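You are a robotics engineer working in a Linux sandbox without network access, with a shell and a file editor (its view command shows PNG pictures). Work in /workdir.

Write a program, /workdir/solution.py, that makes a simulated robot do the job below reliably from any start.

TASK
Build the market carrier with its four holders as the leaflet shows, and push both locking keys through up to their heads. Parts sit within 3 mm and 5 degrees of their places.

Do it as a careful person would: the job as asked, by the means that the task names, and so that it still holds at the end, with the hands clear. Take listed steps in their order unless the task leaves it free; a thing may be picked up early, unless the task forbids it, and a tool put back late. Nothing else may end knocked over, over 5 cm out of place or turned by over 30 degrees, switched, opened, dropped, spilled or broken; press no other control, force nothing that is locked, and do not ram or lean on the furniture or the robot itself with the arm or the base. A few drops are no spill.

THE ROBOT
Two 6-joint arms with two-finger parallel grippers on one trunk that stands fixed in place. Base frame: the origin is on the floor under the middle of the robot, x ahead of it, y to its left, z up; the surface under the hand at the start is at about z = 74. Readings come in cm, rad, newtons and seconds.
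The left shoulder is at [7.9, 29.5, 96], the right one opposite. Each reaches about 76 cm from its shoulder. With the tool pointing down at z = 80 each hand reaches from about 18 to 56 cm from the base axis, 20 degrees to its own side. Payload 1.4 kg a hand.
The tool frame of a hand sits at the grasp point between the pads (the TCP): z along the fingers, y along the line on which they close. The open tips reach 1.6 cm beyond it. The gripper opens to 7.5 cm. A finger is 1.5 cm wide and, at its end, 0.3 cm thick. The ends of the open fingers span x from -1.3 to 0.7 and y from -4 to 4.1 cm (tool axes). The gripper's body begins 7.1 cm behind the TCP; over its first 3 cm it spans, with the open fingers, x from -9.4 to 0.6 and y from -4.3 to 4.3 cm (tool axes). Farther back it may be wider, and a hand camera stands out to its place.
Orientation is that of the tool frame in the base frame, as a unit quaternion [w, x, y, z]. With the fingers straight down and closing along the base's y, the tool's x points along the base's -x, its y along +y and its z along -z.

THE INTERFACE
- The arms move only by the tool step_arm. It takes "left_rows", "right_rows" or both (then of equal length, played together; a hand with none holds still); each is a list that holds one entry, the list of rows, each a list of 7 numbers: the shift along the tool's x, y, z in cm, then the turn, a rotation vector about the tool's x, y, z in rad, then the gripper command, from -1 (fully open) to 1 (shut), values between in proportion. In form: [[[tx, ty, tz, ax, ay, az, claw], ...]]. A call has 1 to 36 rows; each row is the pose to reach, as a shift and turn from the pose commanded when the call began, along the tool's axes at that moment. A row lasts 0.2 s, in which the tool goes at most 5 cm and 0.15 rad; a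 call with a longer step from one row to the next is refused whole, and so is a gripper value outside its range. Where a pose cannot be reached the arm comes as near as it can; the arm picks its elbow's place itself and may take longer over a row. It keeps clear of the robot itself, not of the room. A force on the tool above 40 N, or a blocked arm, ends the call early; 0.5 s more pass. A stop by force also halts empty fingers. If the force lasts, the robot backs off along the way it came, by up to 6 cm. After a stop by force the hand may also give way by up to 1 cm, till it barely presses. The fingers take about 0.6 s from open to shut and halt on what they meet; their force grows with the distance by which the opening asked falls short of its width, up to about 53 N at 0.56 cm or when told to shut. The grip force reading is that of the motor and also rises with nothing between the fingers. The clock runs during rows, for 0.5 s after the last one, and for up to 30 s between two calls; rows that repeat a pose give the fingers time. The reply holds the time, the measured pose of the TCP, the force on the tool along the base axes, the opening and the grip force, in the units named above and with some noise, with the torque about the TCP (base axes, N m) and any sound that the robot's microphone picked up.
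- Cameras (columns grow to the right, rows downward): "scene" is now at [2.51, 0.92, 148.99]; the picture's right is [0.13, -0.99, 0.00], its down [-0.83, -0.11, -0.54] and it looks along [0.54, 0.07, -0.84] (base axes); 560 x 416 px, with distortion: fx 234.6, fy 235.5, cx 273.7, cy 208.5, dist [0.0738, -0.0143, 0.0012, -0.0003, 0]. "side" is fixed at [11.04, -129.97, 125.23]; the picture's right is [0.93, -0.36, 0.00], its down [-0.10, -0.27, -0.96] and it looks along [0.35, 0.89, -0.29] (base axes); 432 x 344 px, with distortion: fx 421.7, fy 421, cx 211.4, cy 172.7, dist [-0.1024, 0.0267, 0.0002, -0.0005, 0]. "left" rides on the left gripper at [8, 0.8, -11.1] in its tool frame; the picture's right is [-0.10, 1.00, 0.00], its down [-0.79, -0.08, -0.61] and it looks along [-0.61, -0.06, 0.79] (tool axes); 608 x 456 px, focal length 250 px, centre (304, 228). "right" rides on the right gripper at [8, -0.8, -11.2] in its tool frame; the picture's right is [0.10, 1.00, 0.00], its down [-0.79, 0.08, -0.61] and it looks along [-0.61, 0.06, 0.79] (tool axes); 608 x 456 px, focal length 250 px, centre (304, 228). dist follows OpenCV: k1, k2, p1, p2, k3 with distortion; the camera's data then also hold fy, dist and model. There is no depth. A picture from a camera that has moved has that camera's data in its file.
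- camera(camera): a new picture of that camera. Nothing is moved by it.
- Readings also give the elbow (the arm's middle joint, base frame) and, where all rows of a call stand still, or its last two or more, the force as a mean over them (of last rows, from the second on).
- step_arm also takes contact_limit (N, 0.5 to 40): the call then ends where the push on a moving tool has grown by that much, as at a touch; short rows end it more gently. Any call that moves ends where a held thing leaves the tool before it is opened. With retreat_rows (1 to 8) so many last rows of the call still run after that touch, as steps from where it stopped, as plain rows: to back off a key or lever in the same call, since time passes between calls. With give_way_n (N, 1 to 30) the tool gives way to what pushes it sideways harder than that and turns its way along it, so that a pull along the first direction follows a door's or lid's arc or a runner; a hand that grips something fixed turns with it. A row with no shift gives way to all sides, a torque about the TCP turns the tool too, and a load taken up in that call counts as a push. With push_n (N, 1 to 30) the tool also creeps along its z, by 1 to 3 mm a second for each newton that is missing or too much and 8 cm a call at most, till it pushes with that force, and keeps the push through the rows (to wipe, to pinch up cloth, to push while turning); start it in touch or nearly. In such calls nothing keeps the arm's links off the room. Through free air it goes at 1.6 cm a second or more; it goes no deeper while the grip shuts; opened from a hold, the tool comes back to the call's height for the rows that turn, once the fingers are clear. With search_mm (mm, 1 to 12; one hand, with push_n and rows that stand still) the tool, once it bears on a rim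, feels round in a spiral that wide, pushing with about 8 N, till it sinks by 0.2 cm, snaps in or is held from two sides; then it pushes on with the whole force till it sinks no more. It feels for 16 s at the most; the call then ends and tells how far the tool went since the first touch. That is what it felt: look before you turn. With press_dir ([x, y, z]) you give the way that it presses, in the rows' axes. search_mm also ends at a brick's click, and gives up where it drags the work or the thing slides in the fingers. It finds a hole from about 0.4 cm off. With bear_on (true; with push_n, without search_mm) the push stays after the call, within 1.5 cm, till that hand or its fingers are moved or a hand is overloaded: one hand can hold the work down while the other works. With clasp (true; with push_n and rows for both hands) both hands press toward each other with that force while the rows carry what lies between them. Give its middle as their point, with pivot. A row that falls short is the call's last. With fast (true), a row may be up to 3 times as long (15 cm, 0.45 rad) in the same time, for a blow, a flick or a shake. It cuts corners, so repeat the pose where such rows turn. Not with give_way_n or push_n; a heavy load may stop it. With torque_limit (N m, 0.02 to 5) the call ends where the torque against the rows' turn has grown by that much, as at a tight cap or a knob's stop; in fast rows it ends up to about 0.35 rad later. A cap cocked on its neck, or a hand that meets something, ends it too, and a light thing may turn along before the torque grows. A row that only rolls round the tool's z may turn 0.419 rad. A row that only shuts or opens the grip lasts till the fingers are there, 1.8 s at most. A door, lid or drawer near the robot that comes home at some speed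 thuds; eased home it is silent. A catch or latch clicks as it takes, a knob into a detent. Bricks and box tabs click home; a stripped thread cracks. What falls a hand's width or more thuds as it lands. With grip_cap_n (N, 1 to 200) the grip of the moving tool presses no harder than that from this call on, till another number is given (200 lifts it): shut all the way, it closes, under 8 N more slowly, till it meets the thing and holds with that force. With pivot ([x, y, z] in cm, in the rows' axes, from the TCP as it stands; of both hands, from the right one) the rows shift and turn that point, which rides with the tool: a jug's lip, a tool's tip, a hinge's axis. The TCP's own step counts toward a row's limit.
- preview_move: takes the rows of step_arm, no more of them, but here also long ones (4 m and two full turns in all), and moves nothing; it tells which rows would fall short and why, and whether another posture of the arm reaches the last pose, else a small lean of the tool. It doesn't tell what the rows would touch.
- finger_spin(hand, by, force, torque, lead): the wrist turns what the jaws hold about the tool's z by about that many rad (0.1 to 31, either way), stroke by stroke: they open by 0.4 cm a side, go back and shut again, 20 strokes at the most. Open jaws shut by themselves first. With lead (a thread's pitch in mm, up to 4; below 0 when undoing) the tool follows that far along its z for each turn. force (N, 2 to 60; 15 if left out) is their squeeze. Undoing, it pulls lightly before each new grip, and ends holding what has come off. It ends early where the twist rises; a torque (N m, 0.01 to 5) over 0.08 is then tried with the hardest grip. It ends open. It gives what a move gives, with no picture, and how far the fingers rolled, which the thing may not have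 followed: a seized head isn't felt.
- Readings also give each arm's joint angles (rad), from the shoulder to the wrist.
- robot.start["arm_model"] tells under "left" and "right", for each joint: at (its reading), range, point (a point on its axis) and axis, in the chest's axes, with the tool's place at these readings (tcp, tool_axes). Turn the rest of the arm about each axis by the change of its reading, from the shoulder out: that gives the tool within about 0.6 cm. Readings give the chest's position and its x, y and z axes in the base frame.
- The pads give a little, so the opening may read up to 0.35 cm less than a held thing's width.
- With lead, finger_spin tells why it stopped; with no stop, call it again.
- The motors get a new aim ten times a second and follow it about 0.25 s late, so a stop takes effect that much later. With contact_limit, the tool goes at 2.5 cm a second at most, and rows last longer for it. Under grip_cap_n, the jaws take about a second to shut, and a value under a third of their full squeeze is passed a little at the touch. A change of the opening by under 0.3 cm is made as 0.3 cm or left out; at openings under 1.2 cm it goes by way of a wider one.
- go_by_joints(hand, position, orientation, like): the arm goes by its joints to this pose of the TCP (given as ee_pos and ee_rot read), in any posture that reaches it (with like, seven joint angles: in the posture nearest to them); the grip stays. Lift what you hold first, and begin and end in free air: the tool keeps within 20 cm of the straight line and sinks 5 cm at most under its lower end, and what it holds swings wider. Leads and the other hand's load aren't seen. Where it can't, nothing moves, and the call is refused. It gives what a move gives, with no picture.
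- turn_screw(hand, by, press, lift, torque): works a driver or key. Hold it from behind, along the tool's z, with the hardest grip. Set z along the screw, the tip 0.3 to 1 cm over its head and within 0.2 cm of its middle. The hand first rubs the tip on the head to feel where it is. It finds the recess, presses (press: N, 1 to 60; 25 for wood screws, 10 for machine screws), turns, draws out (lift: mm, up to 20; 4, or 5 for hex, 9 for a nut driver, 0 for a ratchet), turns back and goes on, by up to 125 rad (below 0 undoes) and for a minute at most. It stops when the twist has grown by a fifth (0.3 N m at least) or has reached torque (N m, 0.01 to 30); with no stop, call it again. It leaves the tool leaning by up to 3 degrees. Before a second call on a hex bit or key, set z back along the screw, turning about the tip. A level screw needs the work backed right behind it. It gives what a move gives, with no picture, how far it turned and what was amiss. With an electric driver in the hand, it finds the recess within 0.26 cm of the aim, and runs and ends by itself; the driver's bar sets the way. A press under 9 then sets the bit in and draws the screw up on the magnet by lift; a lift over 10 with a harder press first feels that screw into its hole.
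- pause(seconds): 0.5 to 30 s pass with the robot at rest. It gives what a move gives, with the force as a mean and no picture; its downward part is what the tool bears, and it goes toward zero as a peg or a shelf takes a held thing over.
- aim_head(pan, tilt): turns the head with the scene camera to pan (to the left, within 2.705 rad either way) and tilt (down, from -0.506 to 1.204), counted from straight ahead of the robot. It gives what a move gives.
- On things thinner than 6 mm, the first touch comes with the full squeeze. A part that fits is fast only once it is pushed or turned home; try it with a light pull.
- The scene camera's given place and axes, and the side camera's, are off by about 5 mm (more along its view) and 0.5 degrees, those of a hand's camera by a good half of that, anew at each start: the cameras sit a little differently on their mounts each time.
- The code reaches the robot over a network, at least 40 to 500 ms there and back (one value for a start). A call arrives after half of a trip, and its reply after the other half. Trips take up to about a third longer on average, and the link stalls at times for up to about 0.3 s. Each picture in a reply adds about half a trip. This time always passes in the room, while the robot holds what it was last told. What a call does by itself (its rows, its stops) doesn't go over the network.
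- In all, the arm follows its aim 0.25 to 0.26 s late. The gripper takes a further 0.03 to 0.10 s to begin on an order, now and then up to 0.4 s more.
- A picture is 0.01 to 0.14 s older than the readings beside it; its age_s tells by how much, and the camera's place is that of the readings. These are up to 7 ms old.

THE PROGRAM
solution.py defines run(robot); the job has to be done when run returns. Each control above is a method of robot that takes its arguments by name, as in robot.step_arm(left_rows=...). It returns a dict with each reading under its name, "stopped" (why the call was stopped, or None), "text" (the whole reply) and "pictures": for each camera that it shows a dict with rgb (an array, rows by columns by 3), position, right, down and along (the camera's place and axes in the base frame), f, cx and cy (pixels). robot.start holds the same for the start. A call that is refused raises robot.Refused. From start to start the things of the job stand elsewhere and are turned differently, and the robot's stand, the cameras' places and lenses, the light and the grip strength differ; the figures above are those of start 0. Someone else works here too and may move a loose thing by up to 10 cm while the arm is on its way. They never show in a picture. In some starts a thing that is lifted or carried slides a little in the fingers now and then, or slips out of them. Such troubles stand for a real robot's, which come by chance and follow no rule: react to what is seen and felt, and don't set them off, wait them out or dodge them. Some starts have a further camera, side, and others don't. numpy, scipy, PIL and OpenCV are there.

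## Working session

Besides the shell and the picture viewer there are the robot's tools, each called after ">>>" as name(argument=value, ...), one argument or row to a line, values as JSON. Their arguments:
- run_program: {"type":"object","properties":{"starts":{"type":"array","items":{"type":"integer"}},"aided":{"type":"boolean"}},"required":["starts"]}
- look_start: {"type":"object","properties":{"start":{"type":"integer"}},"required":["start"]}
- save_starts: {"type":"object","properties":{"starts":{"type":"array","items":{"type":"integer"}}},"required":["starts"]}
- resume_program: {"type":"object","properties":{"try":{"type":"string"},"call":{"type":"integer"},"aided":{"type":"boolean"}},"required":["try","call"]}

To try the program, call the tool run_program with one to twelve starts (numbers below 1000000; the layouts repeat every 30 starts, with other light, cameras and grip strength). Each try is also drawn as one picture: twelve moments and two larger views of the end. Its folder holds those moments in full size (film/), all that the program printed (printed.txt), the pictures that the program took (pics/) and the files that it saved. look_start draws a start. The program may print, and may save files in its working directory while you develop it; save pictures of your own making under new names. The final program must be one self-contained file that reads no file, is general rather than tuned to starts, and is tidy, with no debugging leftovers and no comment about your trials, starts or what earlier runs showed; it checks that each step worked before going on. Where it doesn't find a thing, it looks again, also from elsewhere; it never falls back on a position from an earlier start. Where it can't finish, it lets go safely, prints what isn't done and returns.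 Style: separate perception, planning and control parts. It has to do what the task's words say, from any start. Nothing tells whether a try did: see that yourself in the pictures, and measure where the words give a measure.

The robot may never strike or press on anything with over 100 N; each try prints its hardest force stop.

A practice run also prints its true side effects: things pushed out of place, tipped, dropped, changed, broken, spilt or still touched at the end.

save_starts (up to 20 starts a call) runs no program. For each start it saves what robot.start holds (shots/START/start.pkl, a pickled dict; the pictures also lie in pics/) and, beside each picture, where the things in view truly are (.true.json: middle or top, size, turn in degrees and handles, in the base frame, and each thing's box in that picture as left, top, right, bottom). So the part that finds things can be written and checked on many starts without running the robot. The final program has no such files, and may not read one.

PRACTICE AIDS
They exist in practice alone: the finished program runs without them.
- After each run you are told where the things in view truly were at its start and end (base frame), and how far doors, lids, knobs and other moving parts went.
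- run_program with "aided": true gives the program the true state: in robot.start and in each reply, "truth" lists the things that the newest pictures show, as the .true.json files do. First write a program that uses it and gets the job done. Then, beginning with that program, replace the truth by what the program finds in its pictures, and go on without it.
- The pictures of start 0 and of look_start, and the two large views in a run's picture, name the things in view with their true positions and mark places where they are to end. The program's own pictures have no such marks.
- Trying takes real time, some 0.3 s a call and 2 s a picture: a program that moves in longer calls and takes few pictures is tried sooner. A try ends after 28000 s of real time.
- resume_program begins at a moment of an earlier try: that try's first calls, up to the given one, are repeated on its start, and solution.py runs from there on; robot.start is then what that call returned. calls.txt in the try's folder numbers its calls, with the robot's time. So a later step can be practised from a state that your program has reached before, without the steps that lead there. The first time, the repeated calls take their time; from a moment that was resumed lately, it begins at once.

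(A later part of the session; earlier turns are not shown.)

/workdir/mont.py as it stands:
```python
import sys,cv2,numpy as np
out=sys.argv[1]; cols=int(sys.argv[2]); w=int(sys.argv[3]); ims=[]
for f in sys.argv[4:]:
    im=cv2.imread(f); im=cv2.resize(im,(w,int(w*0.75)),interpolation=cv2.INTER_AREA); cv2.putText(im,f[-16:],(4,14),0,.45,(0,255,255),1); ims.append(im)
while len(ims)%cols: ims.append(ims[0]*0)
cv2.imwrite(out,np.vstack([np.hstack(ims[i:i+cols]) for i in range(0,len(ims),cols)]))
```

View /workdir/v.jpg

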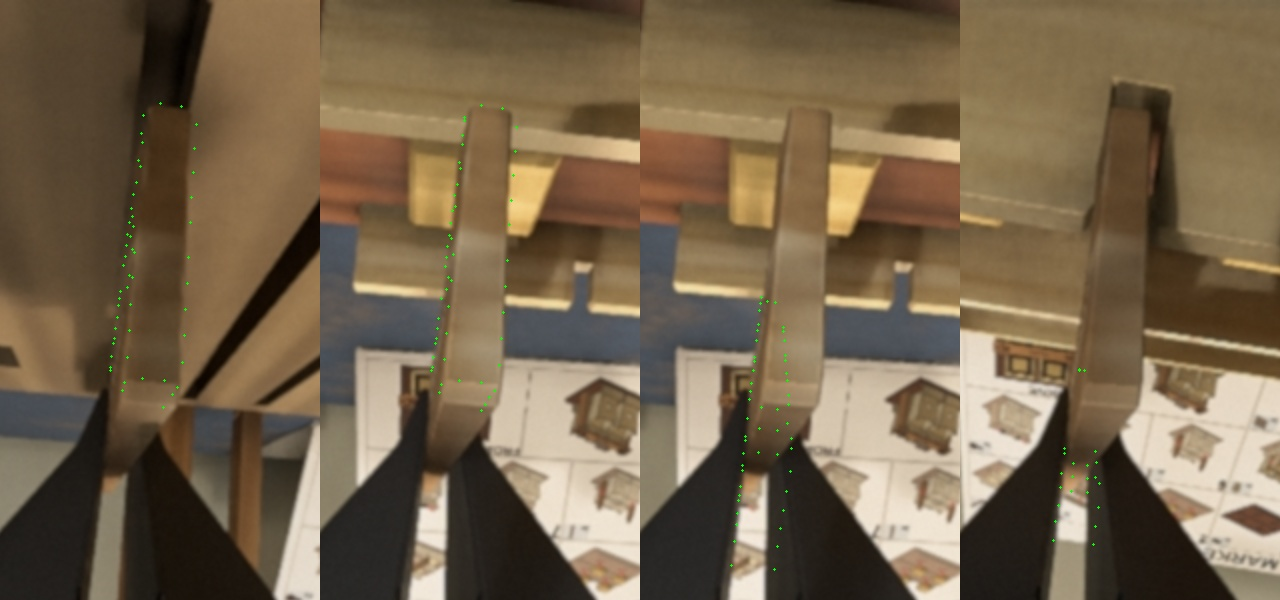

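```bash
cd /workdir && cat src/d0_vision.py; sed -n '/def lookouts/,$p' src/e2_planner.py
```

```text
# ======================================================================================
# Perception: pictures and the fit of a shape's edges to them
# ======================================================================================

class Picture:
    """One picture, its lens, and how both arms stood: {hand: (angles, drive, gap)}."""

    BINS = 8

    def __init__(self, camera, data, postures):
        self.camera, self.postures = camera, postures
        self.rgb = np.asarray(data["rgb"])
        self.size = self.rgb.shape[1::-1]
        self.focal = float(data["f"]), float(data.get("fy", data["f"]))
        self.centre = float(data["cx"]) - 0.5, float(data["cy"]) - 0.5
        self.matrix = np.array([[self.focal[0], 0, self.centre[0]], [0, self.focal[1], self.centre[1]], [0, 0, 1]])
        self.lens = [float(k) for k in data.get("dist", [0] * 5)]
        left, _, right = np.linalg.svd(np.c_[data["right"], data["down"], data["along"]])
        self.pose = self.given = pose(left @ right, data["position"])

    def project(self, points):
        """Pixels of points in the camera's frame."""
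        scale = 1 / np.maximum(points[..., 2], 0.5)
        x, y = points[..., 0] * scale, points[..., 1] * scale
        if any(self.lens):
            k1, k2, p1, p2, _ = self.lens
            r2 = np.minimum(x * x + y * y, 3.0)
            gain = 1 + k1 * r2 + k2 * r2 * r2 + 2 * p1 * y + 2 * p2 * x
            x, y = x * gain + p2 * r2, y * gain + p1 * r2
        return np.stack([x * self.focal[0] + self.centre[0], y * self.focal[1] + self.centre[1]], -1)

    def rays(self, pixels):
        """Points at depth 1 that show at these pixels."""
        flat = cv2.undistortPoints(np.asarray(pixels, float).reshape(-1, 1, 2), self.matrix, np.array(self.lens))[:, 0]
        return np.c_[flat, np.ones(len(flat))]

    def within(self, pixels, border=4):
        x, y = pixels[..., 0], pixels[..., 1]
        return (x >= border) & (y >= border) & (x < self.size[0] - border) & (y < self.size[1] - border)

    def cells(self, pixels):
        """Rows and columns nearest to the pixels."""
        return tuple(np.clip((pixels[..., k] + 0.5).astype(np.int32), 0, self.size[k] - 1) for k in (1, 0))

    def blurred(self, width):
        return cv2.GaussianBlur(np.float32(self.rgb), (0, 0), width)

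    def colours(self, pixels):
        """The colours at an array of places between the pixels."""
        low, high = (np.clip(corner, 0, np.subtract(self.size, 1)).astype(int)
                     for corner in (pixels.min((0, 1)) - 3, pixels.max((0, 1)) + 3))
        patch = np.float32(self.rgb[low[1]:high[1] + 1, low[0]:high[0] + 1])
        return cv2.remap(patch, np.float32(pixels - low), None, cv2.INTER_CUBIC, borderMode=cv2.BORDER_REPLICATE)

    def warmth(self):
        """Above about 0.1 on wood, and below about 0.04 on the table; glare counts as wood."""
        soft = self.blurred(1.0)
        warmth = (soft[..., 0] - soft[..., 2]) / (soft[..., 0] + soft[..., 2] + 10)
        return np.float16(np.where(soft[..., 0] > 200, np.maximum(warmth, 0.1), warmth))

    def edge_distances(self):
        """For each direction of an edge's normal, every pixel's distance from such an edge."""
        level = np.log(self.blurred(0.9) + 14)
        gx, gy = (cv2.Sobel(level, cv2.CV_32F, *axes, scale=0.125) for axes in ((1, 0), (0, 1)))
        xx, xy, yy = (gx * gx).sum(2), (gx * gy).sum(2), (gy * gy).sum(2)
        strength, angle = np.sqrt(xx + yy), 0.5 * np.arctan2(2 * xy, xx - yy)
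        columns, rows = np.meshgrid(*map(np.arange, self.size))
        ridge = strength > 0.055
        for way in (-1, 1):
            ridge &= strength >= cv2.remap(strength, np.float32(columns + way * np.cos(angle)),
                                           np.float32(rows + way * np.sin(angle)), cv2.INTER_LINEAR)
        maps = (cv2.distanceTransform(np.uint8(~ridge | (np.abs(wrap(angle - k * np.pi / self.BINS, np.pi)) > 0.36)),
                                      cv2.DIST_L2, 3) for k in range(self.BINS))
        return np.array([np.uint8(np.minimum(8 * distances, 255)) for distances in maps])

    def nearness(self, pixels, tangents, blur):
        """From 0 to 1: how near each pixel is to an edge that runs along its tangent."""
        bins = np.round(np.arctan2(tangents[..., 0], -tangents[..., 1]) * self.BINS / np.pi).astype(int) % self.BINS
        table = np.exp(-0.5 * (np.arange(256) / 8 / blur) ** 2)
        return table[self.edge_distances[(bins, *self.cells(pixels))]]

    def edge_offsets(self, pixels, normals, reach):
        """How far along its normal from each pixel an edge lies, and how clear (0 to 1) that is."""
        steps = np.arange(-reach - 1.5, reach + 1.6, 0.5)
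        line = pixels[:, None] + steps[:, None] * normals[:, None]
        tangents = normals[:, None, ::-1] * (1, -1)
        strips = self.colours(np.hstack([line + side * tangents for side in (-1.5, -0.5, 0.5, 1.5)]))
        profile = strips.reshape(len(pixels), 4, len(steps), 3).mean(1)
        slope = np.linalg.norm(profile[:, 2:] - profile[:, :-2], axis=2)
        contrast = (slope / (profile[:, 1:-1].mean(2) + 15))[:, 1:-1]
        before, here, after, steps = slope[:, :-2], slope[:, 1:-1], slope[:, 2:], steps[2:-2]
        merit = ((here > before) & (here >= after)) * np.minimum(contrast, 0.25) * np.exp(-1.4 * (steps / reach) ** 2)
        best = np.arange(len(pixels)), merit.argmax(1)
        bend = np.minimum(before[best] - 2 * here[best] + after[best], -1e-6)
        offsets = steps[best[1]] + np.clip(0.25 * (before[best] - after[best]) / bend, -0.5, 0.5)
        return offsets, (merit[best] > 0) * np.clip((contrast[best] - 0.045) / 0.08, 0, 1)


def hidden(eye, points, screens):
    """Which points the screens, each (solid, pose, margin), hide from the eye."""
    out = np.zeros(len(points), bool)
    for solid, T, margin in screens:
        if out.all():
            break
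        back = inverse(T)
        out[~out] = np.isfinite(solid.entry(apply(back, eye), apply(back, points[~out]), margin))
    return out


class Sight:
    """The edge points of a shape at pose T that a picture from a camera at pose C should show."""

    SPACING = 5.0

    def __init__(self, picture, C, shape, T, screens):
        self.picture, self.relative = picture, inverse(C) @ T
        self.points, self.directions = shape.edges, shape.directions
        pixels, tangents = self.traced(EYE)
        deep = apply(self.relative, self.points)[:, 2]
        chosen = np.flatnonzero(picture.within(pixels) & (deep > 2)
                                & (np.linalg.norm(tangents, axis=1) > 0.25 * picture.focal[0] / np.maximum(deep, 3)))
        if len(chosen):
            chosen = chosen[~hidden(C[:3, 3], apply(T, self.points[chosen]), screens + [(shape, T, -0.01)])]
        lean = np.round(np.arctan2(tangents[chosen, 1], tangents[chosen, 0]) * 4 / np.pi) % 4
        cells = np.floor(pixels[chosen] / self.SPACING) @ (4, 4000) + lean
        chosen = chosen[np.unique(cells, return_index=True)[1]]
        self.points, self.directions = self.points[chosen], self.directions[chosen]
        self.inner = shape.inner[~hidden(C[:3, 3], apply(T, shape.inner), screens)] if len(chosen) else shape.inner[:0]

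    def __len__(self):
        return len(self.points)

    def traced(self, motion, every=1):
        """Pixels and their tangents after one motion of the shape, or each of many."""
        T = self.relative @ motion
        points = self.points[::every]
        pixels = self.picture.project(apply(T, points))
        return pixels, (self.picture.project(apply(T, points + 0.1 * self.directions[::every])) - pixels) * 10

    def is_sliver(self):
        """Whether the shape is seen so nearly edge-on that a soft lens may run its edges together."""
        return np.linalg.eigvalsh(np.cov(self.traced(EYE)[0].T))[0] < 2.5 ** 2

    def scales(self):
        """Pixels to a centimetre at each point."""
        return self.picture.focal[0] / np.maximum(apply(self.relative, self.points)[:, 2], 2)

    def flow(self, motion):
        """How the pixels (n, 2, 6) move with a small further motion of the shape."""
        nudged = self.picture.project(apply(self.relative @ motion @ from_vector(1e-4 * np.eye(7, 6)), self.points))
        return np.moveaxis(nudged[:6] - nudged[6], 0, -1) * 1e4

    def likeness(self, motions, blur, every):
        pixels, tangents = self.traced(motions, every)
        return ((self.picture.nearness(pixels, tangents, blur) - 0.3) * self.picture.within(pixels)).sum(1)

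    def measure(self, motion, reach):
        """Rows, offsets and weights of the equations that tie a further motion to the picture's edges."""
        pixels, tangents = self.traced(motion)
        normals = unit(tangents[:, ::-1] * (1, -1))
        offsets, weights = self.picture.edge_offsets(pixels, normals, reach)
        return np.einsum("ni,nij->nj", normals, self.flow(motion)), offsets, weights * self.picture.within(pixels)

    def bare(self, motion):
        """For the points inside the shape: whether the picture shows the table there instead."""
        points = apply(self.relative @ motion, self.inner)
        pixels = self.picture.project(points[points[:, 2] > 3])
        return self.picture.warmth[self.picture.cells(pixels[self.picture.within(pixels)])] < 0.04


class Fit:
    """The motion of a shape, likely under the covariance, that best lays its edges on those in the sights."""

    PIXEL_NOISE, SHAPE_NOISE = 0.7, 0.05

    def __init__(self, sights, covariance, rng):
        self.sights, self.prior = sights, np.linalg.inv(covariance)
        self.count = sum(map(len, sights))
        fits = [self.refined(start) for start in self.starts(np.linalg.cholesky(covariance), rng)]
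        _, self.motion, self.information, self.hits = max(fits, key=lambda fit: fit[0])
        self.surprise = self.motion @ self.prior @ self.motion
        self.share = self.hits / self.count
        bare = np.concatenate([s.bare(from_vector(self.motion)) for s in sights])
        self.bare = bare.sum() / (len(bare) + 2)

    def stands(self):
        """Whether the colours bear the fit out, or its edges leave no doubt; wood looks grey in a cold light."""
        return self.bare < 0.2 or self.share > 0.6 + 6 / self.count

    def starts(self, root, rng):
        """A few motions worth refining, from a random search that narrows down."""
        flow = np.vstack([s.flow(EYE).reshape(-1, 6) for s in self.sights]) @ root
        _, spreads, modes = np.linalg.svd(flow / np.sqrt(self.count), full_matrices=False)
        if spreads[0] < 0.9:
            return [np.zeros(6)]
        every, basis, free = self.count // 90 + 1, modes @ root.T, spreads > 0.4

        def best(draws, blur, count):
            merit = in_batches(lambda motions: sum(s.likeness(motions, blur, every) for s in self.sights),
                               from_vector(draws @ basis), 1000)
            ranked = draws[np.argsort((draws ** 2).sum(1) * 0.4 - merit)[:300]]
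            kept = []
            while len(ranked) and len(kept) < count:
                kept.append(ranked[0])
                ranked = ranked[np.linalg.norm((ranked - ranked[0]) * spreads, axis=1) > 1.3 * blur]
            return np.array(kept)

        count = int(np.clip(8 * np.prod(np.maximum(1, 0.9 * spreads)), 60, 9000))
        draws = np.vstack([np.zeros(6), 1.25 * free * rng.normal(size=(count, 6))])
        draws = best(draws, 3.5 if count > 2000 else 2.2, 3 + count // 600)
        for step, blur in ((2.5, 2.2), (1.3, 1.5), (0.7, 1.2))[0 if count > 500 else 1:]:
            moves = free * np.minimum(0.6, step / (spreads + 1e-9)) * rng.normal(size=(len(draws), 50, 6))
            draws = best(np.vstack([draws, (draws[:, None] + moves).reshape(-1, 6)]), blur, max(2, len(draws) // 2))
        return draws[:3] @ basis

    def refined(self, motion):
        variances = self.PIXEL_NOISE ** 2 + np.concatenate([self.SHAPE_NOISE * s.scales() for s in self.sights]) ** 2
        for reach in (3.0, 2.0, 1.5):
            T = from_vector(motion)
            rows, offsets, clear = map(np.concatenate, zip(*[s.measure(T, reach) for s in self.sights]))
            step = np.zeros(6)
            for width in (0.45 * reach, 0.35 * reach, 0.3 * reach):
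                misses = offsets - rows @ step
                weighted = rows.T * clear / (1 + (misses / width) ** 2) / variances
                information = weighted @ rows
                step = np.linalg.solve(information + self.prior, weighted @ offsets - self.prior @ motion)
            motion = to_vector(T @ from_vector(step))
        hits = clear @ np.exp(-0.5 * ((offsets - rows @ step) / 0.7) ** 2)
        return hits - 0.4 * motion @ self.prior @ motion, motion, information, hits
    def lookouts(self, hold, T, others):
        """Postures from which the free hand sees the held thing at T well and from another side, the best first.

        They also leave room for holding it at the other poses.
        """
        scene, thing, hand = self.scene, hold.thing, OTHER[hold.hand]
        working = scene.arms[hold.hand].solve(T @ inverse(thing.local))
        target = apply(T, thing.shape.middle * (1, 1, 0.6))
        other_side = unit(apply(T @ inverse(thing.local), scene.arms[hold.hand].seat()[:3, 3]) - target)
        for distance in (19 + 0.5 * thing.shape.radius, 34):
            views = self.viewpoints(hand, target, (-0.5, 0.6 * SIDE[hand], 0.7), distance, 0.55, 0.0)
            for q in (working, *scene.arms[hold.hand].solve(np.array(others) @ inverse(thing.local))):
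                views = views[self.space(hand, 0, [], q).gaps(views) > 3.0]
            if len(views):
                break
        merits = []
        for q in views[:25]:
            picture = self.lenses[hand]
            picture.postures = {hand: (q, 0.0, 0.0), hold.hand: (working, 0.0, hold.width)}
            screens = scene.screens(picture)
            seen = [len(scene.sight(picture, t, screens)) for t in (thing, scene.things[0])]
            side = unit(scene.camera(picture)[:3, 3] - target)
            merits.append(seen[0] * min(seen[1] + 20, 120) * np.linalg.norm(np.cross(side, other_side)))
        return views[np.argsort(merits)[::-1]]
```

```bash
cd /workdir && d=runs/051_start172/pics; python3 mont.py v2.jpg 3 500 $d/432_right.png $d/447_right.png $d/449_right.png $d/462_right.png $d/489_right.png $d/491_right.png $d/503_right.png $d/540_right.png $d/544_right.png
```

```text
(no output)
```

View /workdir/v2.jpg

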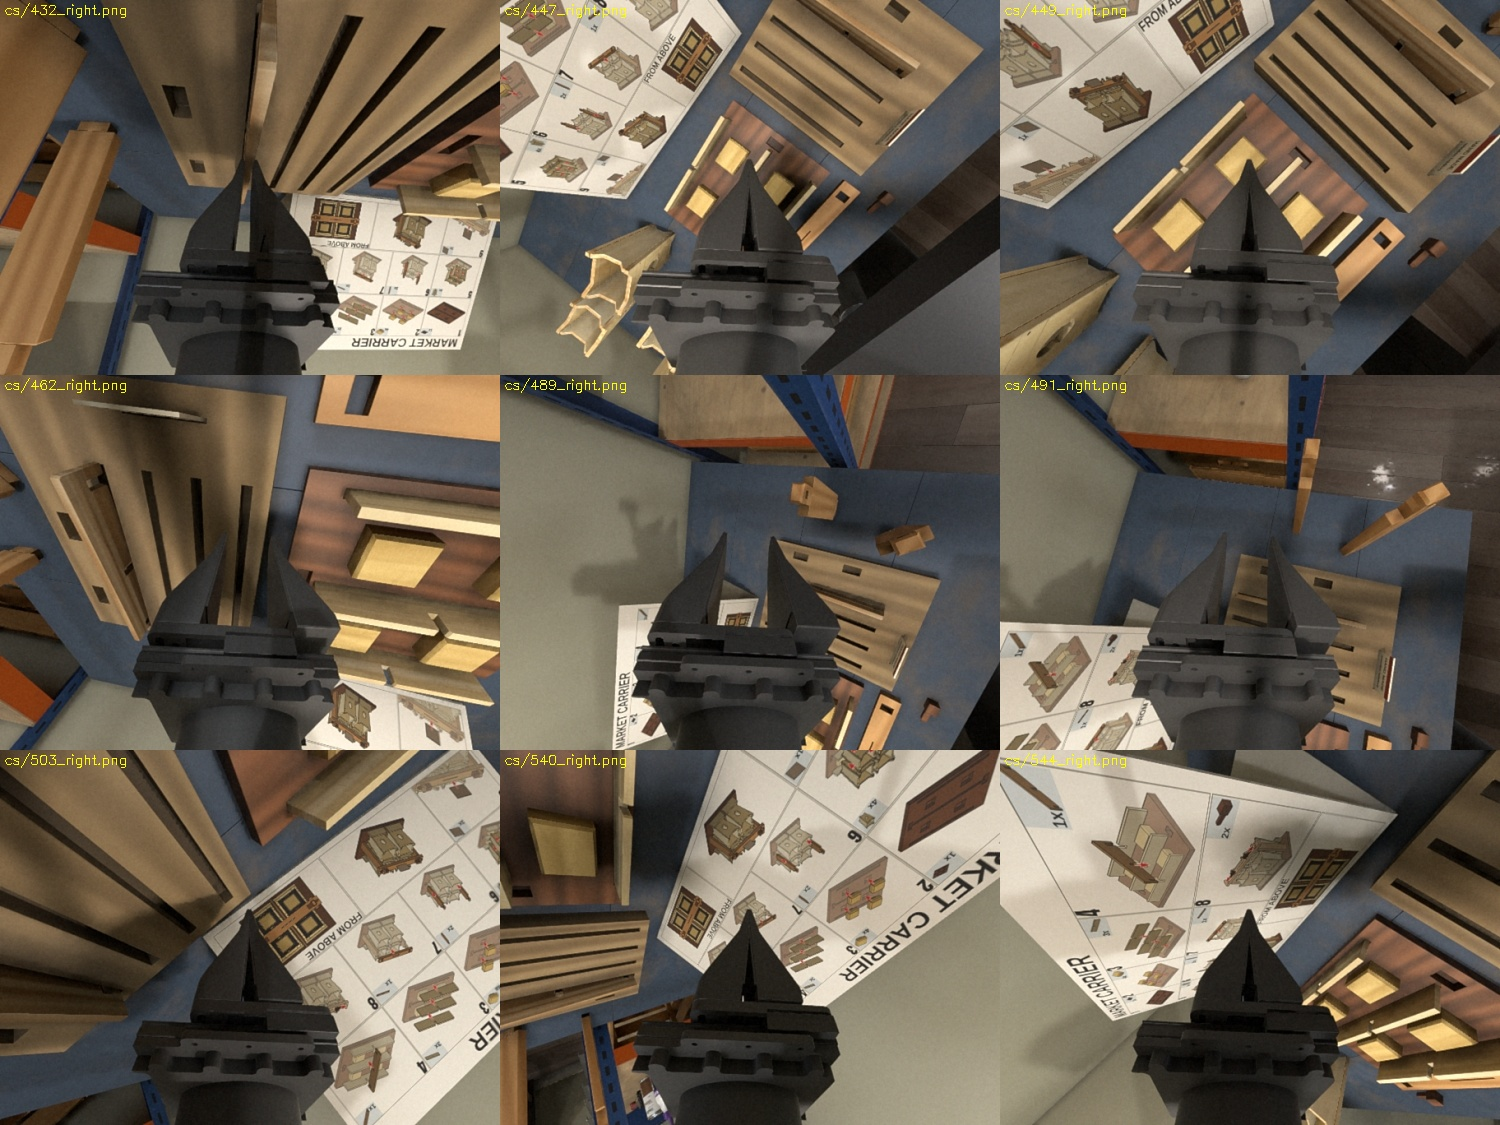

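```bash
cd /workdir && cat src/d2_finder.py src/d3_stock.py; grep -n "RACK" src/c1_kit.py; sed -n '/^def rack/,/^$/p;/^RACK =/,/^$/p' src/c1_kit.py
```

```text
# ======================================================================================
# Perception: finding parts whose places aren't known
# ======================================================================================

class Outlook:
    """A picture made ready for a search: how deep it sees, and where it shows nothing but table."""

    CELL, FAR = 4, 160.0

    def __init__(self, scene, picture):
        self.picture, self.pose = picture, picture.pose
        self.screens = [s for group in scene.screens(picture).values() for s in group]
        grid = np.stack(np.meshgrid(*[np.arange(self.CELL / 2, n + self.CELL / 2, self.CELL) for n in picture.size]), -1)
        self.ends = apply(self.pose, picture.rays(grid) * self.FAR)
        self.depth = np.full(grid.shape[:2], self.FAR)
        self.cover(scene.robot_screens(picture))
        robot = cv2.dilate(np.uint8(self.depth < self.FAR), np.ones((3, 3)))
        robot = np.kron(robot, np.ones((self.CELL, self.CELL)))[:picture.size[1], :picture.size[0]] > 0
        self.bareness = np.float16(cv2.distanceTransform(np.uint8((picture.warmth < 0.045) & ~robot), cv2.DIST_L2, 3).clip(0, 999))
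        self.cover(scene.furniture + [(t.shape, scene.pose(t, picture.postures), 0.1) for t in scene.known()])

    def cover(self, screens):
        for solid, T, margin in screens:
            back = inverse(T)
            entry = solid.entry(apply(back, self.pose[:3, 3]), apply(back, self.ends), margin)
            self.depth = np.minimum(self.depth, entry.reshape(self.depth.shape) * self.FAR)

    def locate(self, points):
        """Pixels and depths of points in the base frame, and whether the picture has them in sight."""
        back = np.float32(inverse(self.pose))
        local = (np.float32(points).reshape(-1, 3) @ back[:3, :3].T + back[:3, 3]).reshape(points.shape)
        pixels = self.picture.project(local)
        framed = self.picture.within(pixels) & (local[..., 2] > 3)
        rows, columns = self.picture.cells(pixels)
        return pixels, local[..., 2], framed, framed & (local[..., 2] < self.depth[rows // self.CELL, columns // self.CELL])


class Relief:
    """Points in space on which the hand cameras' pictures agree, found by laying them on one level plane after the other."""

    CELL, RISE, WINDOW = 0.14, 0.25, 2.2

    def __init__(self, outlooks, bounds):
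        (x0, x1), (y0, y1) = bounds
        self.cells = np.float32(np.meshgrid(np.arange((x1 - x0) / self.CELL), np.arange((y1 - y0) / self.CELL)))
        views = [(outlook, self.maps(outlook)) for outlook in outlooks if outlook.picture.camera in SIDE]
        best, heights = np.zeros((2, *self.cells.shape[1:]))
        for z in np.arange(TABLE_TOP - 0.25, TABLE_TOP + 26, self.RISE):
            agreement = self.agreement(views, np.array([[self.CELL, 0, x0], [0, self.CELL, y0], [0, 0, z], [0, 0, 1]]))
            best, heights = np.maximum(best, agreement), np.where(agreement > best, z, heights)
        points = np.stack([x0 + self.CELL * self.cells[0], y0 + self.CELL * self.cells[1], heights], -1)
        self.points = points[(best > 0.55) & (heights > TABLE_TOP + 0.4)]

    @staticmethod
    def maps(outlook):
        level = np.log(outlook.picture.blurred(0.6) + 14).mean(2)
        depth = np.kron(outlook.depth, np.ones((outlook.CELL, outlook.CELL)))[:len(level), :len(level[0])]
        return np.float32(np.dstack([level - cv2.GaussianBlur(level, (0, 0), 2.5), depth, outlook.bareness]))

    def agreement(self, views, plane):
        """The mean correlation of the pictures' textures on the plane; 0 where they look through it at the table."""
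        total, energy, count, against = np.zeros((4, *self.cells.shape[1:]), np.float32)
        for outlook, maps in views:
            local = np.float32(inverse(outlook.pose) @ plane)[:3]
            texture, depth, bareness = cv2.split(cv2.warpPerspective(maps, outlook.picture.matrix @ local, total.shape[::-1],
                                                                     flags=cv2.INTER_LINEAR | cv2.WARP_INVERSE_MAP))
            deep = local[2, 0] * self.cells[0] + local[2, 1] * self.cells[1] + local[2, 2]
            shown = (deep > 8) & (deep < np.minimum(depth + 1, 65))
            texture *= shown / np.sqrt(cv2.GaussianBlur(texture * texture, (0, 0), self.WINDOW) + 0.008 ** 2)
            total += texture
            energy += texture * texture
            count += shown
            against += shown & (bareness > 3)
        correlation = (total * total - energy) / np.maximum(count * (count - 1), 6)
        return cv2.GaussianBlur(correlation, (0, 0), self.WINDOW) * (against <= count // 6)

    def explain(self, solid, T):
        near = np.flatnonzero(np.linalg.norm(self.points - apply(T, solid.middle), axis=1) < solid.radius + 1)
        self.points = np.delete(self.points, near[solid.distance(apply(inverse(T), self.points[near])) < 0.55], 0)

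    def heaps(self):
        """The largest groups of points that lie close together, thinned out."""
        points = self.points[np.unique(np.floor(self.points / 0.35), axis=0, return_index=True)[1]]
        if not len(points):
            return []
        tree = cKDTree(points)
        labels = connected_components(tree.sparse_distance_matrix(tree, 1.6, output_type="coo_matrix"))[1]
        sizes = np.bincount(labels)
        return [points[labels == label] for label in np.argsort(-sizes)[:4] if sizes[label] >= 15]


GRAIN = 0.25
FLIPS = np.array([EYE, *(turn(axis, angle) for axis in range(3) for angle in np.arange(1, 4) * np.pi / 2)])


@functools.cache
def distance_field(shape):
    """The corner of a grid around the shape, and at each of its points the distance's slope and the distance."""
    corner = shape.low - 2.5
    grid = np.stack(np.meshgrid(*[np.arange(a, b + 2.5, GRAIN) for a, b in zip(corner, shape.high)], indexing="ij"), -1)
    distance = np.array([shape.distance(slab.reshape(-1, 3)).reshape(slab.shape[:2]) for slab in grid])
    return corner, np.float32(np.stack([*np.gradient(distance, GRAIN), distance], -1))


def surface_near(shape, points):
    """For points in the shape's frame: the normal of the surface next to each, and the distance from it."""
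    corner, field = distance_field(shape)
    cells = np.clip(np.round((points - corner) / GRAIN).astype(int), 0, np.subtract(field.shape[:3], 1))
    near = field[cells[..., 0], cells[..., 1], cells[..., 2]]
    return near[..., :3], near[..., 3] + (near[..., :3] * (points - corner - GRAIN * cells)).sum(-1)


def nestled(shape, poses, heap, reach):
    """The poses after one step toward the heap's points within reach, and how many of them each had met."""
    local = apply(inverse(poses), heap)
    normals, distances = surface_near(shape, local)
    weights = np.maximum(1 - (distances / reach) ** 2, 0) ** 2 * ((normals * poses[:, None, 2, :3]).sum(-1) > -0.45)
    rows = np.concatenate([normals, np.cross(local - shape.middle, normals)], -1)
    weighted = np.swapaxes(rows * weights[..., None], 1, 2)
    damping = np.diag(np.repeat((0.3, 0.1 * shape.radius ** 2), 3))
    steps = np.linalg.solve(weighted @ rows + damping, weighted @ distances[..., None])[..., 0]
    return poses @ shift(*shape.middle) @ from_vector(steps) @ shift(*-shape.middle), weights.sum(1)


def draped(shape, heap, rng, count=3000):
    """Poses at which the shape's upper side meets the heap of points, from random beginnings."""
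    heap = heap[spread_out(heap, 120)]
    tilts = rng.normal(size=(count, 3)) * rng.choice((0.1, 0.35, 1.0), (count, 1))
    poses = (turn(2, rng.uniform(0, 2 * np.pi, count)) @ from_vector(np.c_[0 * tilts, tilts])
             @ rng.choice(shape.rests, count))
    poses[:, :3, 3] += rng.choice(heap, count) - (poses @ np.c_[rng.choice(shape.edges, count), np.ones(count)][..., None])[:, :3, 0]
    for reach in (2.0, 2.0, 1.4, 1.0, 0.8, 0.6, 0.5, 0.45, 0.45):
        poses, met = map(np.concatenate, zip(*[nestled(shape, batch, heap, reach) for batch in np.array_split(poses, 8)]))
        poses = poses[np.argsort(-met)[:max(600, int(0.8 * len(poses)))]]
    return poses


@functools.cache
def template(shape):
    """Some edge points of a shape, directions to see it from, and which points show from each."""
    chosen = spread_out(shape.edges, int(30 + 6 * shape.radius))
    sides = unit(np.random.default_rng(0).normal(size=(2000, 3)))
    sides = sides[spread_out(sides, 120)]
    shown = np.array([np.isinf(shape.entry(shape.middle + 60 * side, shape.edges[chosen])) for side in sides])
    return shape.edges[chosen], shape.directions[chosen], sides, shown


class Finder:
    """Searches some pictures for parts: by colour or relief first, then by edges, then by a close fit."""

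    STEP = 0.6

    def __init__(self, scene, pictures, bounds, rejected=()):
        self.scene, self.bounds, self.rejected = scene, bounds, rejected
        self.outlooks = [Outlook(scene, picture) for picture in pictures]
        self.grid = np.stack(np.meshgrid(*[np.arange(a, b, self.STEP) for a, b in bounds], [0.0], indexing="ij"), -1)[:, :, 0]
        self.layers = {}

    def admit(self, thing):
        """A thing that has just been found hides what is behind it."""
        screens = [(thing.shape, self.scene.pose(thing), -0.01)]
        for outlook in self.outlooks:
            outlook.cover(screens)
            outlook.screens += screens
        self.layers = {}

    def layer(self, height):
        """For the grid at about this height: the share of pictures that show unexplained wood; -inf where none can be."""
        index = round(height / self.STEP)
        if index not in self.layers:
            points = self.grid + UP * index * self.STEP
            framed, against, shown, support = np.zeros((4, *self.grid.shape[:2]))
            for outlook in self.outlooks:
                pixels, deep, inside, in_sight = outlook.locate(points)
                cells = outlook.picture.cells(pixels)
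                framed += inside
                against += inside & (outlook.bareness[cells] > 1 + 0.7 * outlook.picture.focal[0] / np.maximum(deep, 3))
                shown += in_sight
                explained = outlook.depth[cells[0] // outlook.CELL, cells[1] // outlook.CELL] < outlook.FAR
                support += in_sight * np.clip((outlook.picture.warmth[cells] - 0.04) / 0.1, 0, 1) * (1 - 0.55 * explained)
            possible = against <= framed // 6
            for thing in self.scene.known():
                local = apply(inverse(self.scene.pose(thing)), points[possible])
                possible[possible] = ((local < thing.shape.low + 0.5) | (local > thing.shape.high - 0.5)).any(1)
            self.layers[index] = np.float32(np.where(possible, support / (shown + 0.5), -np.inf))
        return self.layers[index]

    def candidates(self, shape, rest):
        """Poses of the resting shape that the pictures' colours allow."""
        middle = apply(rest, shape.middle)
        rest = shift(-middle[0], -middle[1], TABLE_TOP) @ rest
        reach = np.linalg.norm(apply(rest, shape.corners)[:, :2], axis=1).max()
        sweep = np.pi if len(shape.twins) > 1 and abs(rest[2, 2]) > 0.99 else 2 * np.pi
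        border, (rows, columns) = int(reach / self.STEP) + 2, self.grid.shape[:2]
        layers = [np.pad(self.layer(z), border, constant_values=-np.inf) for z in apply(rest, shape.inner)[:, 2]]
        turned = turn(2, np.linspace(0, sweep, int(sweep * reach / 0.8) + 1, endpoint=False)) @ rest
        offsets = np.round(apply(turned, shape.inner)[..., :2] / self.STEP).astype(int) + border
        merits = np.array([sum(layer[i:i + rows, j:j + columns] for layer, (i, j) in zip(layers, row)) for row in offsets])
        best = np.flatnonzero(merits > 0.3 * len(layers))
        best = best[np.argsort(-merits.flat[best])[:8000]]
        which, row, column = np.unravel_index(best, merits.shape)
        return turn(2, np.zeros(len(best)), self.grid[row, column]) @ turned[which]

    def relief(self):
        return Relief(self.outlooks, self.bounds)

    def solids(self):
        return [(t.shape, self.scene.pose(t)) for t in self.scene.known()] + [item[:2] for item in self.scene.furniture]

    def sunk(self, shape, poses):
        """How deep the shape at each pose would lie in the table or in a known thing."""
        points = apply(poses, np.vstack([shape.inner, shape.spheres[::2, :3]]))
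        depths = TABLE_TOP - points[..., 2].min(1)
        for thing in self.scene.known():
            T = self.scene.pose(thing)
            near = np.linalg.norm(apply(poses, shape.middle) - apply(T, thing.shape.middle), axis=1) < shape.radius + thing.shape.radius
            if near.any():
                depths[near] = np.maximum(depths[near], -surface_near(thing.shape, apply(inverse(T), points[near]))[1].min(1))
        return depths

    def perches(self, shape):
        """Poses of the shape, in any attitude and on anything, that the relief and the pictures' edges suggest."""
        for solid, T in self.solids():
            self.relief.explain(solid, T)
        rng, middle, sunk = self.scene.rng, shift(*shape.middle), functools.partial(self.sunk, shape)
        poses = np.vstack([np.zeros((0, 4, 4))] + [draped(shape, heap, rng) for heap in self.relief.heaps()])
        for count, step in ((80, 0.45), (40, 0.3), (20, 0.2), (10, 0.12)):
            poses = poses[in_batches(sunk, poses, 500) < 0.3 + step]
            poses = distinct(shape, poses[np.argsort(-self.likeness(shape, poses, 2))], 1.0, count)
            moves = np.vstack([FLIPS, from_vector(step * shape.wobble * rng.normal(size=(60, 6)))])
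            poses = (poses[:, None] @ middle @ moves @ inverse(middle)).reshape(-1, 4, 4)
        return poses[sunk(poses) < 0.45]

    def likeness(self, shape, poses, every):
        points, directions, sides, shown = template(shape)
        out = np.zeros(len(poses))
        for i in range(0, len(poses), 600):
            T = poses[i:i + 600]
            here, beyond = apply(T, points[::every]), apply(T, (points + 0.1 * directions)[::every])
            for outlook in self.outlooks:
                pixels, deep, _, in_sight = outlook.locate(here)
                tangents = outlook.locate(beyond)[0] - pixels
                side = (apply(inverse(T), outlook.pose[:3, 3]) - shape.middle) @ sides.T
                near = outlook.picture.nearness(pixels, tangents, 2.0)
                out[i:i + 600] += ((near - 0.35) * in_sight * shown[side.argmax(1), ::every]).sum(1)
        return out

    def fit(self, shape, T, spreads, own_axes=False):
        """The close fit of the shape near T, with these spreads along the base's axes or its own: (pose, fit)."""
        sights = [s for o in self.outlooks for s in [Sight(o.picture, o.pose, shape, T, o.screens)] if len(s) >= 6]
        if not sights:
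            return T, None
        rows = adjoint(shift(*shape.middle) if own_axes else inverse(T) @ shift(*apply(T, shape.middle))) * spreads
        fit = Fit(sights, rows @ rows.T, self.scene.rng)
        return T @ from_vector(fit.motion), fit

    def ruled_out(self, shape, T):
        """Whether the shape at T would stand in another thing, or on nothing, or where it has turned out not to be."""
        return (any(solid.distance(apply(inverse(place) @ T, shape.inner)).min() < -0.15 for solid, place in self.solids())
                or self.sunk(shape, T[None])[0] < -0.9
                or any(other is shape and mismatch(shape, T, place) < 2 for other, place in self.rejected))

    def judged(self, shape, poses, *freedom):
        """Yields (merit, pose) for those of the likeliest poses that stand a close fit; they are from several places."""
        likeness = self.likeness(shape, poses, 1)
        poses = poses[np.argsort(-likeness)[:(likeness > 0).sum()]]
        for start in distinct(shape, np.vstack([distinct(shape, poses, 2 * shape.radius, 3), poses]), 1.3, 8):
            T, fit = self.fit(shape, start, *freedom)
            if fit and fit.count >= 30 and fit.share > 0.55 and fit.stands() and not self.ruled_out(shape, T):
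                yield fit.hits - 0.5 * fit.count, T

    def find(self, shape, anyhow=False):
        """Yields poses at which the pictures show the shape, standing or anyhow, the clearest first. Admit each before the next."""
        poses = np.vstack([self.candidates(shape, rest) for rest in (shape.rests if anyhow else shape.rests[:1])])
        poses = poses[np.argsort(-self.likeness(shape, poses, 3))[:1200]]
        while True:
            poses = poses[self.sunk(shape, poses) < 0.6]
            found = list(self.judged(shape, poses, np.array([0.35, 0.35, 0.08, 0.01, 0.01, 0.5 / shape.radius])))
            if anyhow:
                found += self.judged(shape, self.perches(shape), 0.15 * shape.wobble, True)
            if not found:
                return
            T = max(found, key=lambda item: item[0])[1]
            yield T
            poses = poses[np.linalg.norm(apply(poses, shape.middle) - apply(T, shape.middle), axis=1) > 1.5]


def distinct(shape, poses, apart, count):
    """The first so many of the poses that are this far apart."""
    kept = np.zeros((0, 4, 4))
    while len(poses) and len(kept) < count:
        kept, poses = np.vstack([kept, poses[:1]]), poses[mismatch(shape, poses, poses[0]) > apart]
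    return kept


def mismatch(shape, poses, T):
    """How far the shape's corners at the pose(s) lie from those at T or at its twin."""
    corners = cuboid(*np.c_[shape.low, shape.high])
    return np.min([np.linalg.norm(apply(poses, corners) - apply(T @ twin, corners), axis=-1).max(-1)
                   for twin in shape.twins], 0)
# ======================================================================================
# Perception: taking stock of the kit
# ======================================================================================

LOOSE_KIT = [("holder", HOLDER, 4), ("upright", UPRIGHT, 2), ("handle bar", BAR, 1),
             ("seat block", BLOCK, 4), ("locking key", KEY, 2)]
NAMES = {LONG: "long divider", CROSS: "cross divider", CARD: "stall card", RACK: "rack", FLOOR: "carrier floor",
         **{shape: name for name, shape, _ in LOOSE_KIT}}
BY_SIZE = RACK, HOLDER, UPRIGHT, BAR, LONG, CROSS, BLOCK, CARD, KEY


class Stock:
    """The kit's parts in the scene, and the table and the leaflet as far as they are known."""

    def __init__(self, scene):
        self.scene = scene
        self.floor, self.rack = (scene.add(NAMES[shape], shape) for shape in (FLOOR, RACK))
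        self.racked = [scene.add(NAMES[shape], shape) for shape, _ in RACK_LOAD]
        for name, shape, count in LOOSE_KIT:
            for _ in range(count):
                scene.add(name, shape)
        self.table = self.leaflet = None
        self.rejected = []

    def missing(self, shape=None):
        return [t for t in self.scene.things if not t.known and shape in (None, t.shape)]

    def reject(self, thing):
        """The thing is not where it seemed to be found."""
        self.rejected.append((thing.shape, self.scene.pose(thing)))
        thing.local = None

    def finder(self, pictures):
        middle = self.table if self.table is not None else self.scene.pose(self.floor)[:2, 3] + (8, -1)
        return Finder(self.scene, pictures, np.c_[middle - TABLE_HALF, middle + TABLE_HALF], self.rejected)

    def find_floor(self, picture):
        for T in Finder(self.scene, [picture], ((15, 90), (-45, 45))).find(FLOOR):
            self.scene.put(self.floor, None, FLOOR.at_rest(T), lying(1.0, 0.03))
            self.scene.observe(picture)
            break
        return self.floor.known

    def find_furniture(self, pictures):
        """The table lies about the floor, and the leaflet stands behind it."""
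        finder, (x, y) = self.finder(pictures), self.scene.pose(self.floor)[:2, 3]
        self.table = finder.fit(TABLE, shift(x + 8, y - 1, TABLE_TOP), np.array([2, 2, 0.1, 0.002, 0.002, 0.005]))[0][:2, 3]
        self.leaflet = finder.fit(LEAFLET, shift(x + 16.5, y, TABLE_TOP), np.array([2, 5, 0.3, 0.005, 0.02, 0.12]))[0]
        self.scene.furniture = [(LEAFLET, self.leaflet, 0.3)]

    def find_rack(self, finder):
        for T in finder.find(FULL_RACK):
            T = RACK.at_rest(T)
            self.scene.put(self.rack, None, T, lying(0.3, 0.02))
            for thing, (_, place) in zip(self.racked, RACK_LOAD):
                self.scene.put(thing, self.rack, T @ place, IN_RACK, T @ place)
            for thing in (self.rack, *self.racked):
                finder.admit(thing)
            break

    def find_loose(self, finder, shape, anyhow):
        wanted = self.missing(shape)
        for thing, T in zip(wanted, finder.find(shape, anyhow) if wanted else ()):
            if anyhow and not shape.is_resting(T):
                self.scene.put(thing, None, T, 0.2 * shape.wobble, T @ shift(*shape.middle))
            else:
                self.scene.put(thing, None, shape.at_rest(T), lying(0.3, 0.3 / shape.radius))
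            thing.surety = 0.0 if anyhow and shape in TWO_FACED else np.inf
            finder.admit(thing)

    def search(self, pictures, shapes=BY_SIZE, anyhow=True):
        """Find the missing parts of these shapes: those that stand on the table, or all however they lie."""
        shapes = [shape for shape in shapes if self.missing(shape)]
        finder = self.finder(pictures) if shapes else None
        for shape in shapes:
            if shape is RACK:
                self.find_rack(finder)
            elif self.rack.known or shape not in dict(RACK_LOAD):
                self.find_loose(finder, shape, anyhow)

    def take(self, pictures):
        """Find all parts, the large ones first: they bring the pictures into line for the small ones."""
        self.search(pictures, BY_SIZE[:4], anyhow=False)
        self.scene.review(pictures)
        for shapes, anyhow in itertools.product((BY_SIZE[:4], BY_SIZE[4:]), (False, True)):
            self.search(pictures, shapes, anyhow)
        self.scene.review(pictures)
91:RACK_SLOT_STEP, RACK_CARD = 4.2, (-14.8, 6.3, 1.4)
102:    slots = [(both(10.78), both(0.475, k * RACK_SLOT_STEP), (1.0, 3)) for k in range(4)]
104:    card = (both(0.16, RACK_CARD[0]), both(3.15, RACK_CARD[1]), (RACK_CARD[2], 3))
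147:RACK = Shape(rack_pieces(), twins=(EYE,))
171:RACK_LOAD = [(CROSS, shift(0, 0, 1.0)), *[(LONG, shift(0, k * RACK_SLOT_STEP, 1.0)) for k in (1, 2, 3)],
172:             (CARD, turn(2, -np.pi / 2, RACK_CARD))]
173:FULL_RACK = Shape(RACK.pieces + [apply(T, c) for shape, T in RACK_LOAD[:4] for c in shape.pieces], twins=(EYE,))
def rack_pieces():
    slots = [(both(10.78), both(0.475, k * RACK_SLOT_STEP), (1.0, 3)) for k in range(4)]
    mortises = [(both(1.58, x), both(0.78, -5.6), (1.2, 3)) for x in (-4.0, 6.1)]
    card = (both(0.16, RACK_CARD[0]), both(3.15, RACK_CARD[1]), (RACK_CARD[2], 3))
    return carved(((-16.5, 12.1), (-7.8, 14.6), (0, 2.4)), slots + mortises + [card])

RACK = Shape(rack_pieces(), twins=(EYE,))
BLOCK = Shape([cuboid(both(1.5), both(1.5), (0, 1.0)), cuboid(both(2.65), both(2.2), (1.0, 2.84)),
               frustum((2.65, 2.2), 2.84, (2.4, 1.95), 3.2)], [ON_HEAD, ON_SIDE, ON_END])
LONG = Shape(carved((both(10.6), both(0.375), (0, 4.8)), [(both(0.45), both(1), (2.8, 6))]), [ON_SIDE, ON_HEAD])
CROSS = Shape(carved((both(10.7), both(0.37), (0, 4.0)),
                     [(both(0.45, k * GROOVE_V), both(1), (-1, 2.0)) for k in (-1, 0, 1)]), [ON_SIDE, ON_HEAD])
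HOLDER = Pierced(holder_pieces(), [turn(0, np.pi / 2 - 0.061), turn(1, np.pi / 2 - 0.081), ON_HEAD],
                 [span(-a, a, -b, b, z - 3.95, z) for z in (3.95, 7.9, 11.85, 15.8) for a, b in [holder_half(z)]])
UPRIGHT = Shape(upright_pieces(), [ON_END, ON_SIDE],
                [span(-0.7, 0.7, -2.3, 2.3, 0, 19.0), span(-0.7, 0.7, -1.0, 1.0, 19.0, 22.7)])
BAR = Shape(bar_pieces(), [ON_HEAD, ON_SIDE])
KEY = Shape(key_pieces(), [ON_SIDE, inverse(ON_SIDE), ON_HEAD, ON_END],
            [span(-1.95, 0, -0.8, 0.8, 0, 1.8), span(0, 2.85, -0.4, 0.4, 0, 0.8)], twins=(EYE,))
CARD = Shape([cuboid(both(3.0), both(0.1), (0, 5.0))], [ON_SIDE], twins=(EYE,))
```

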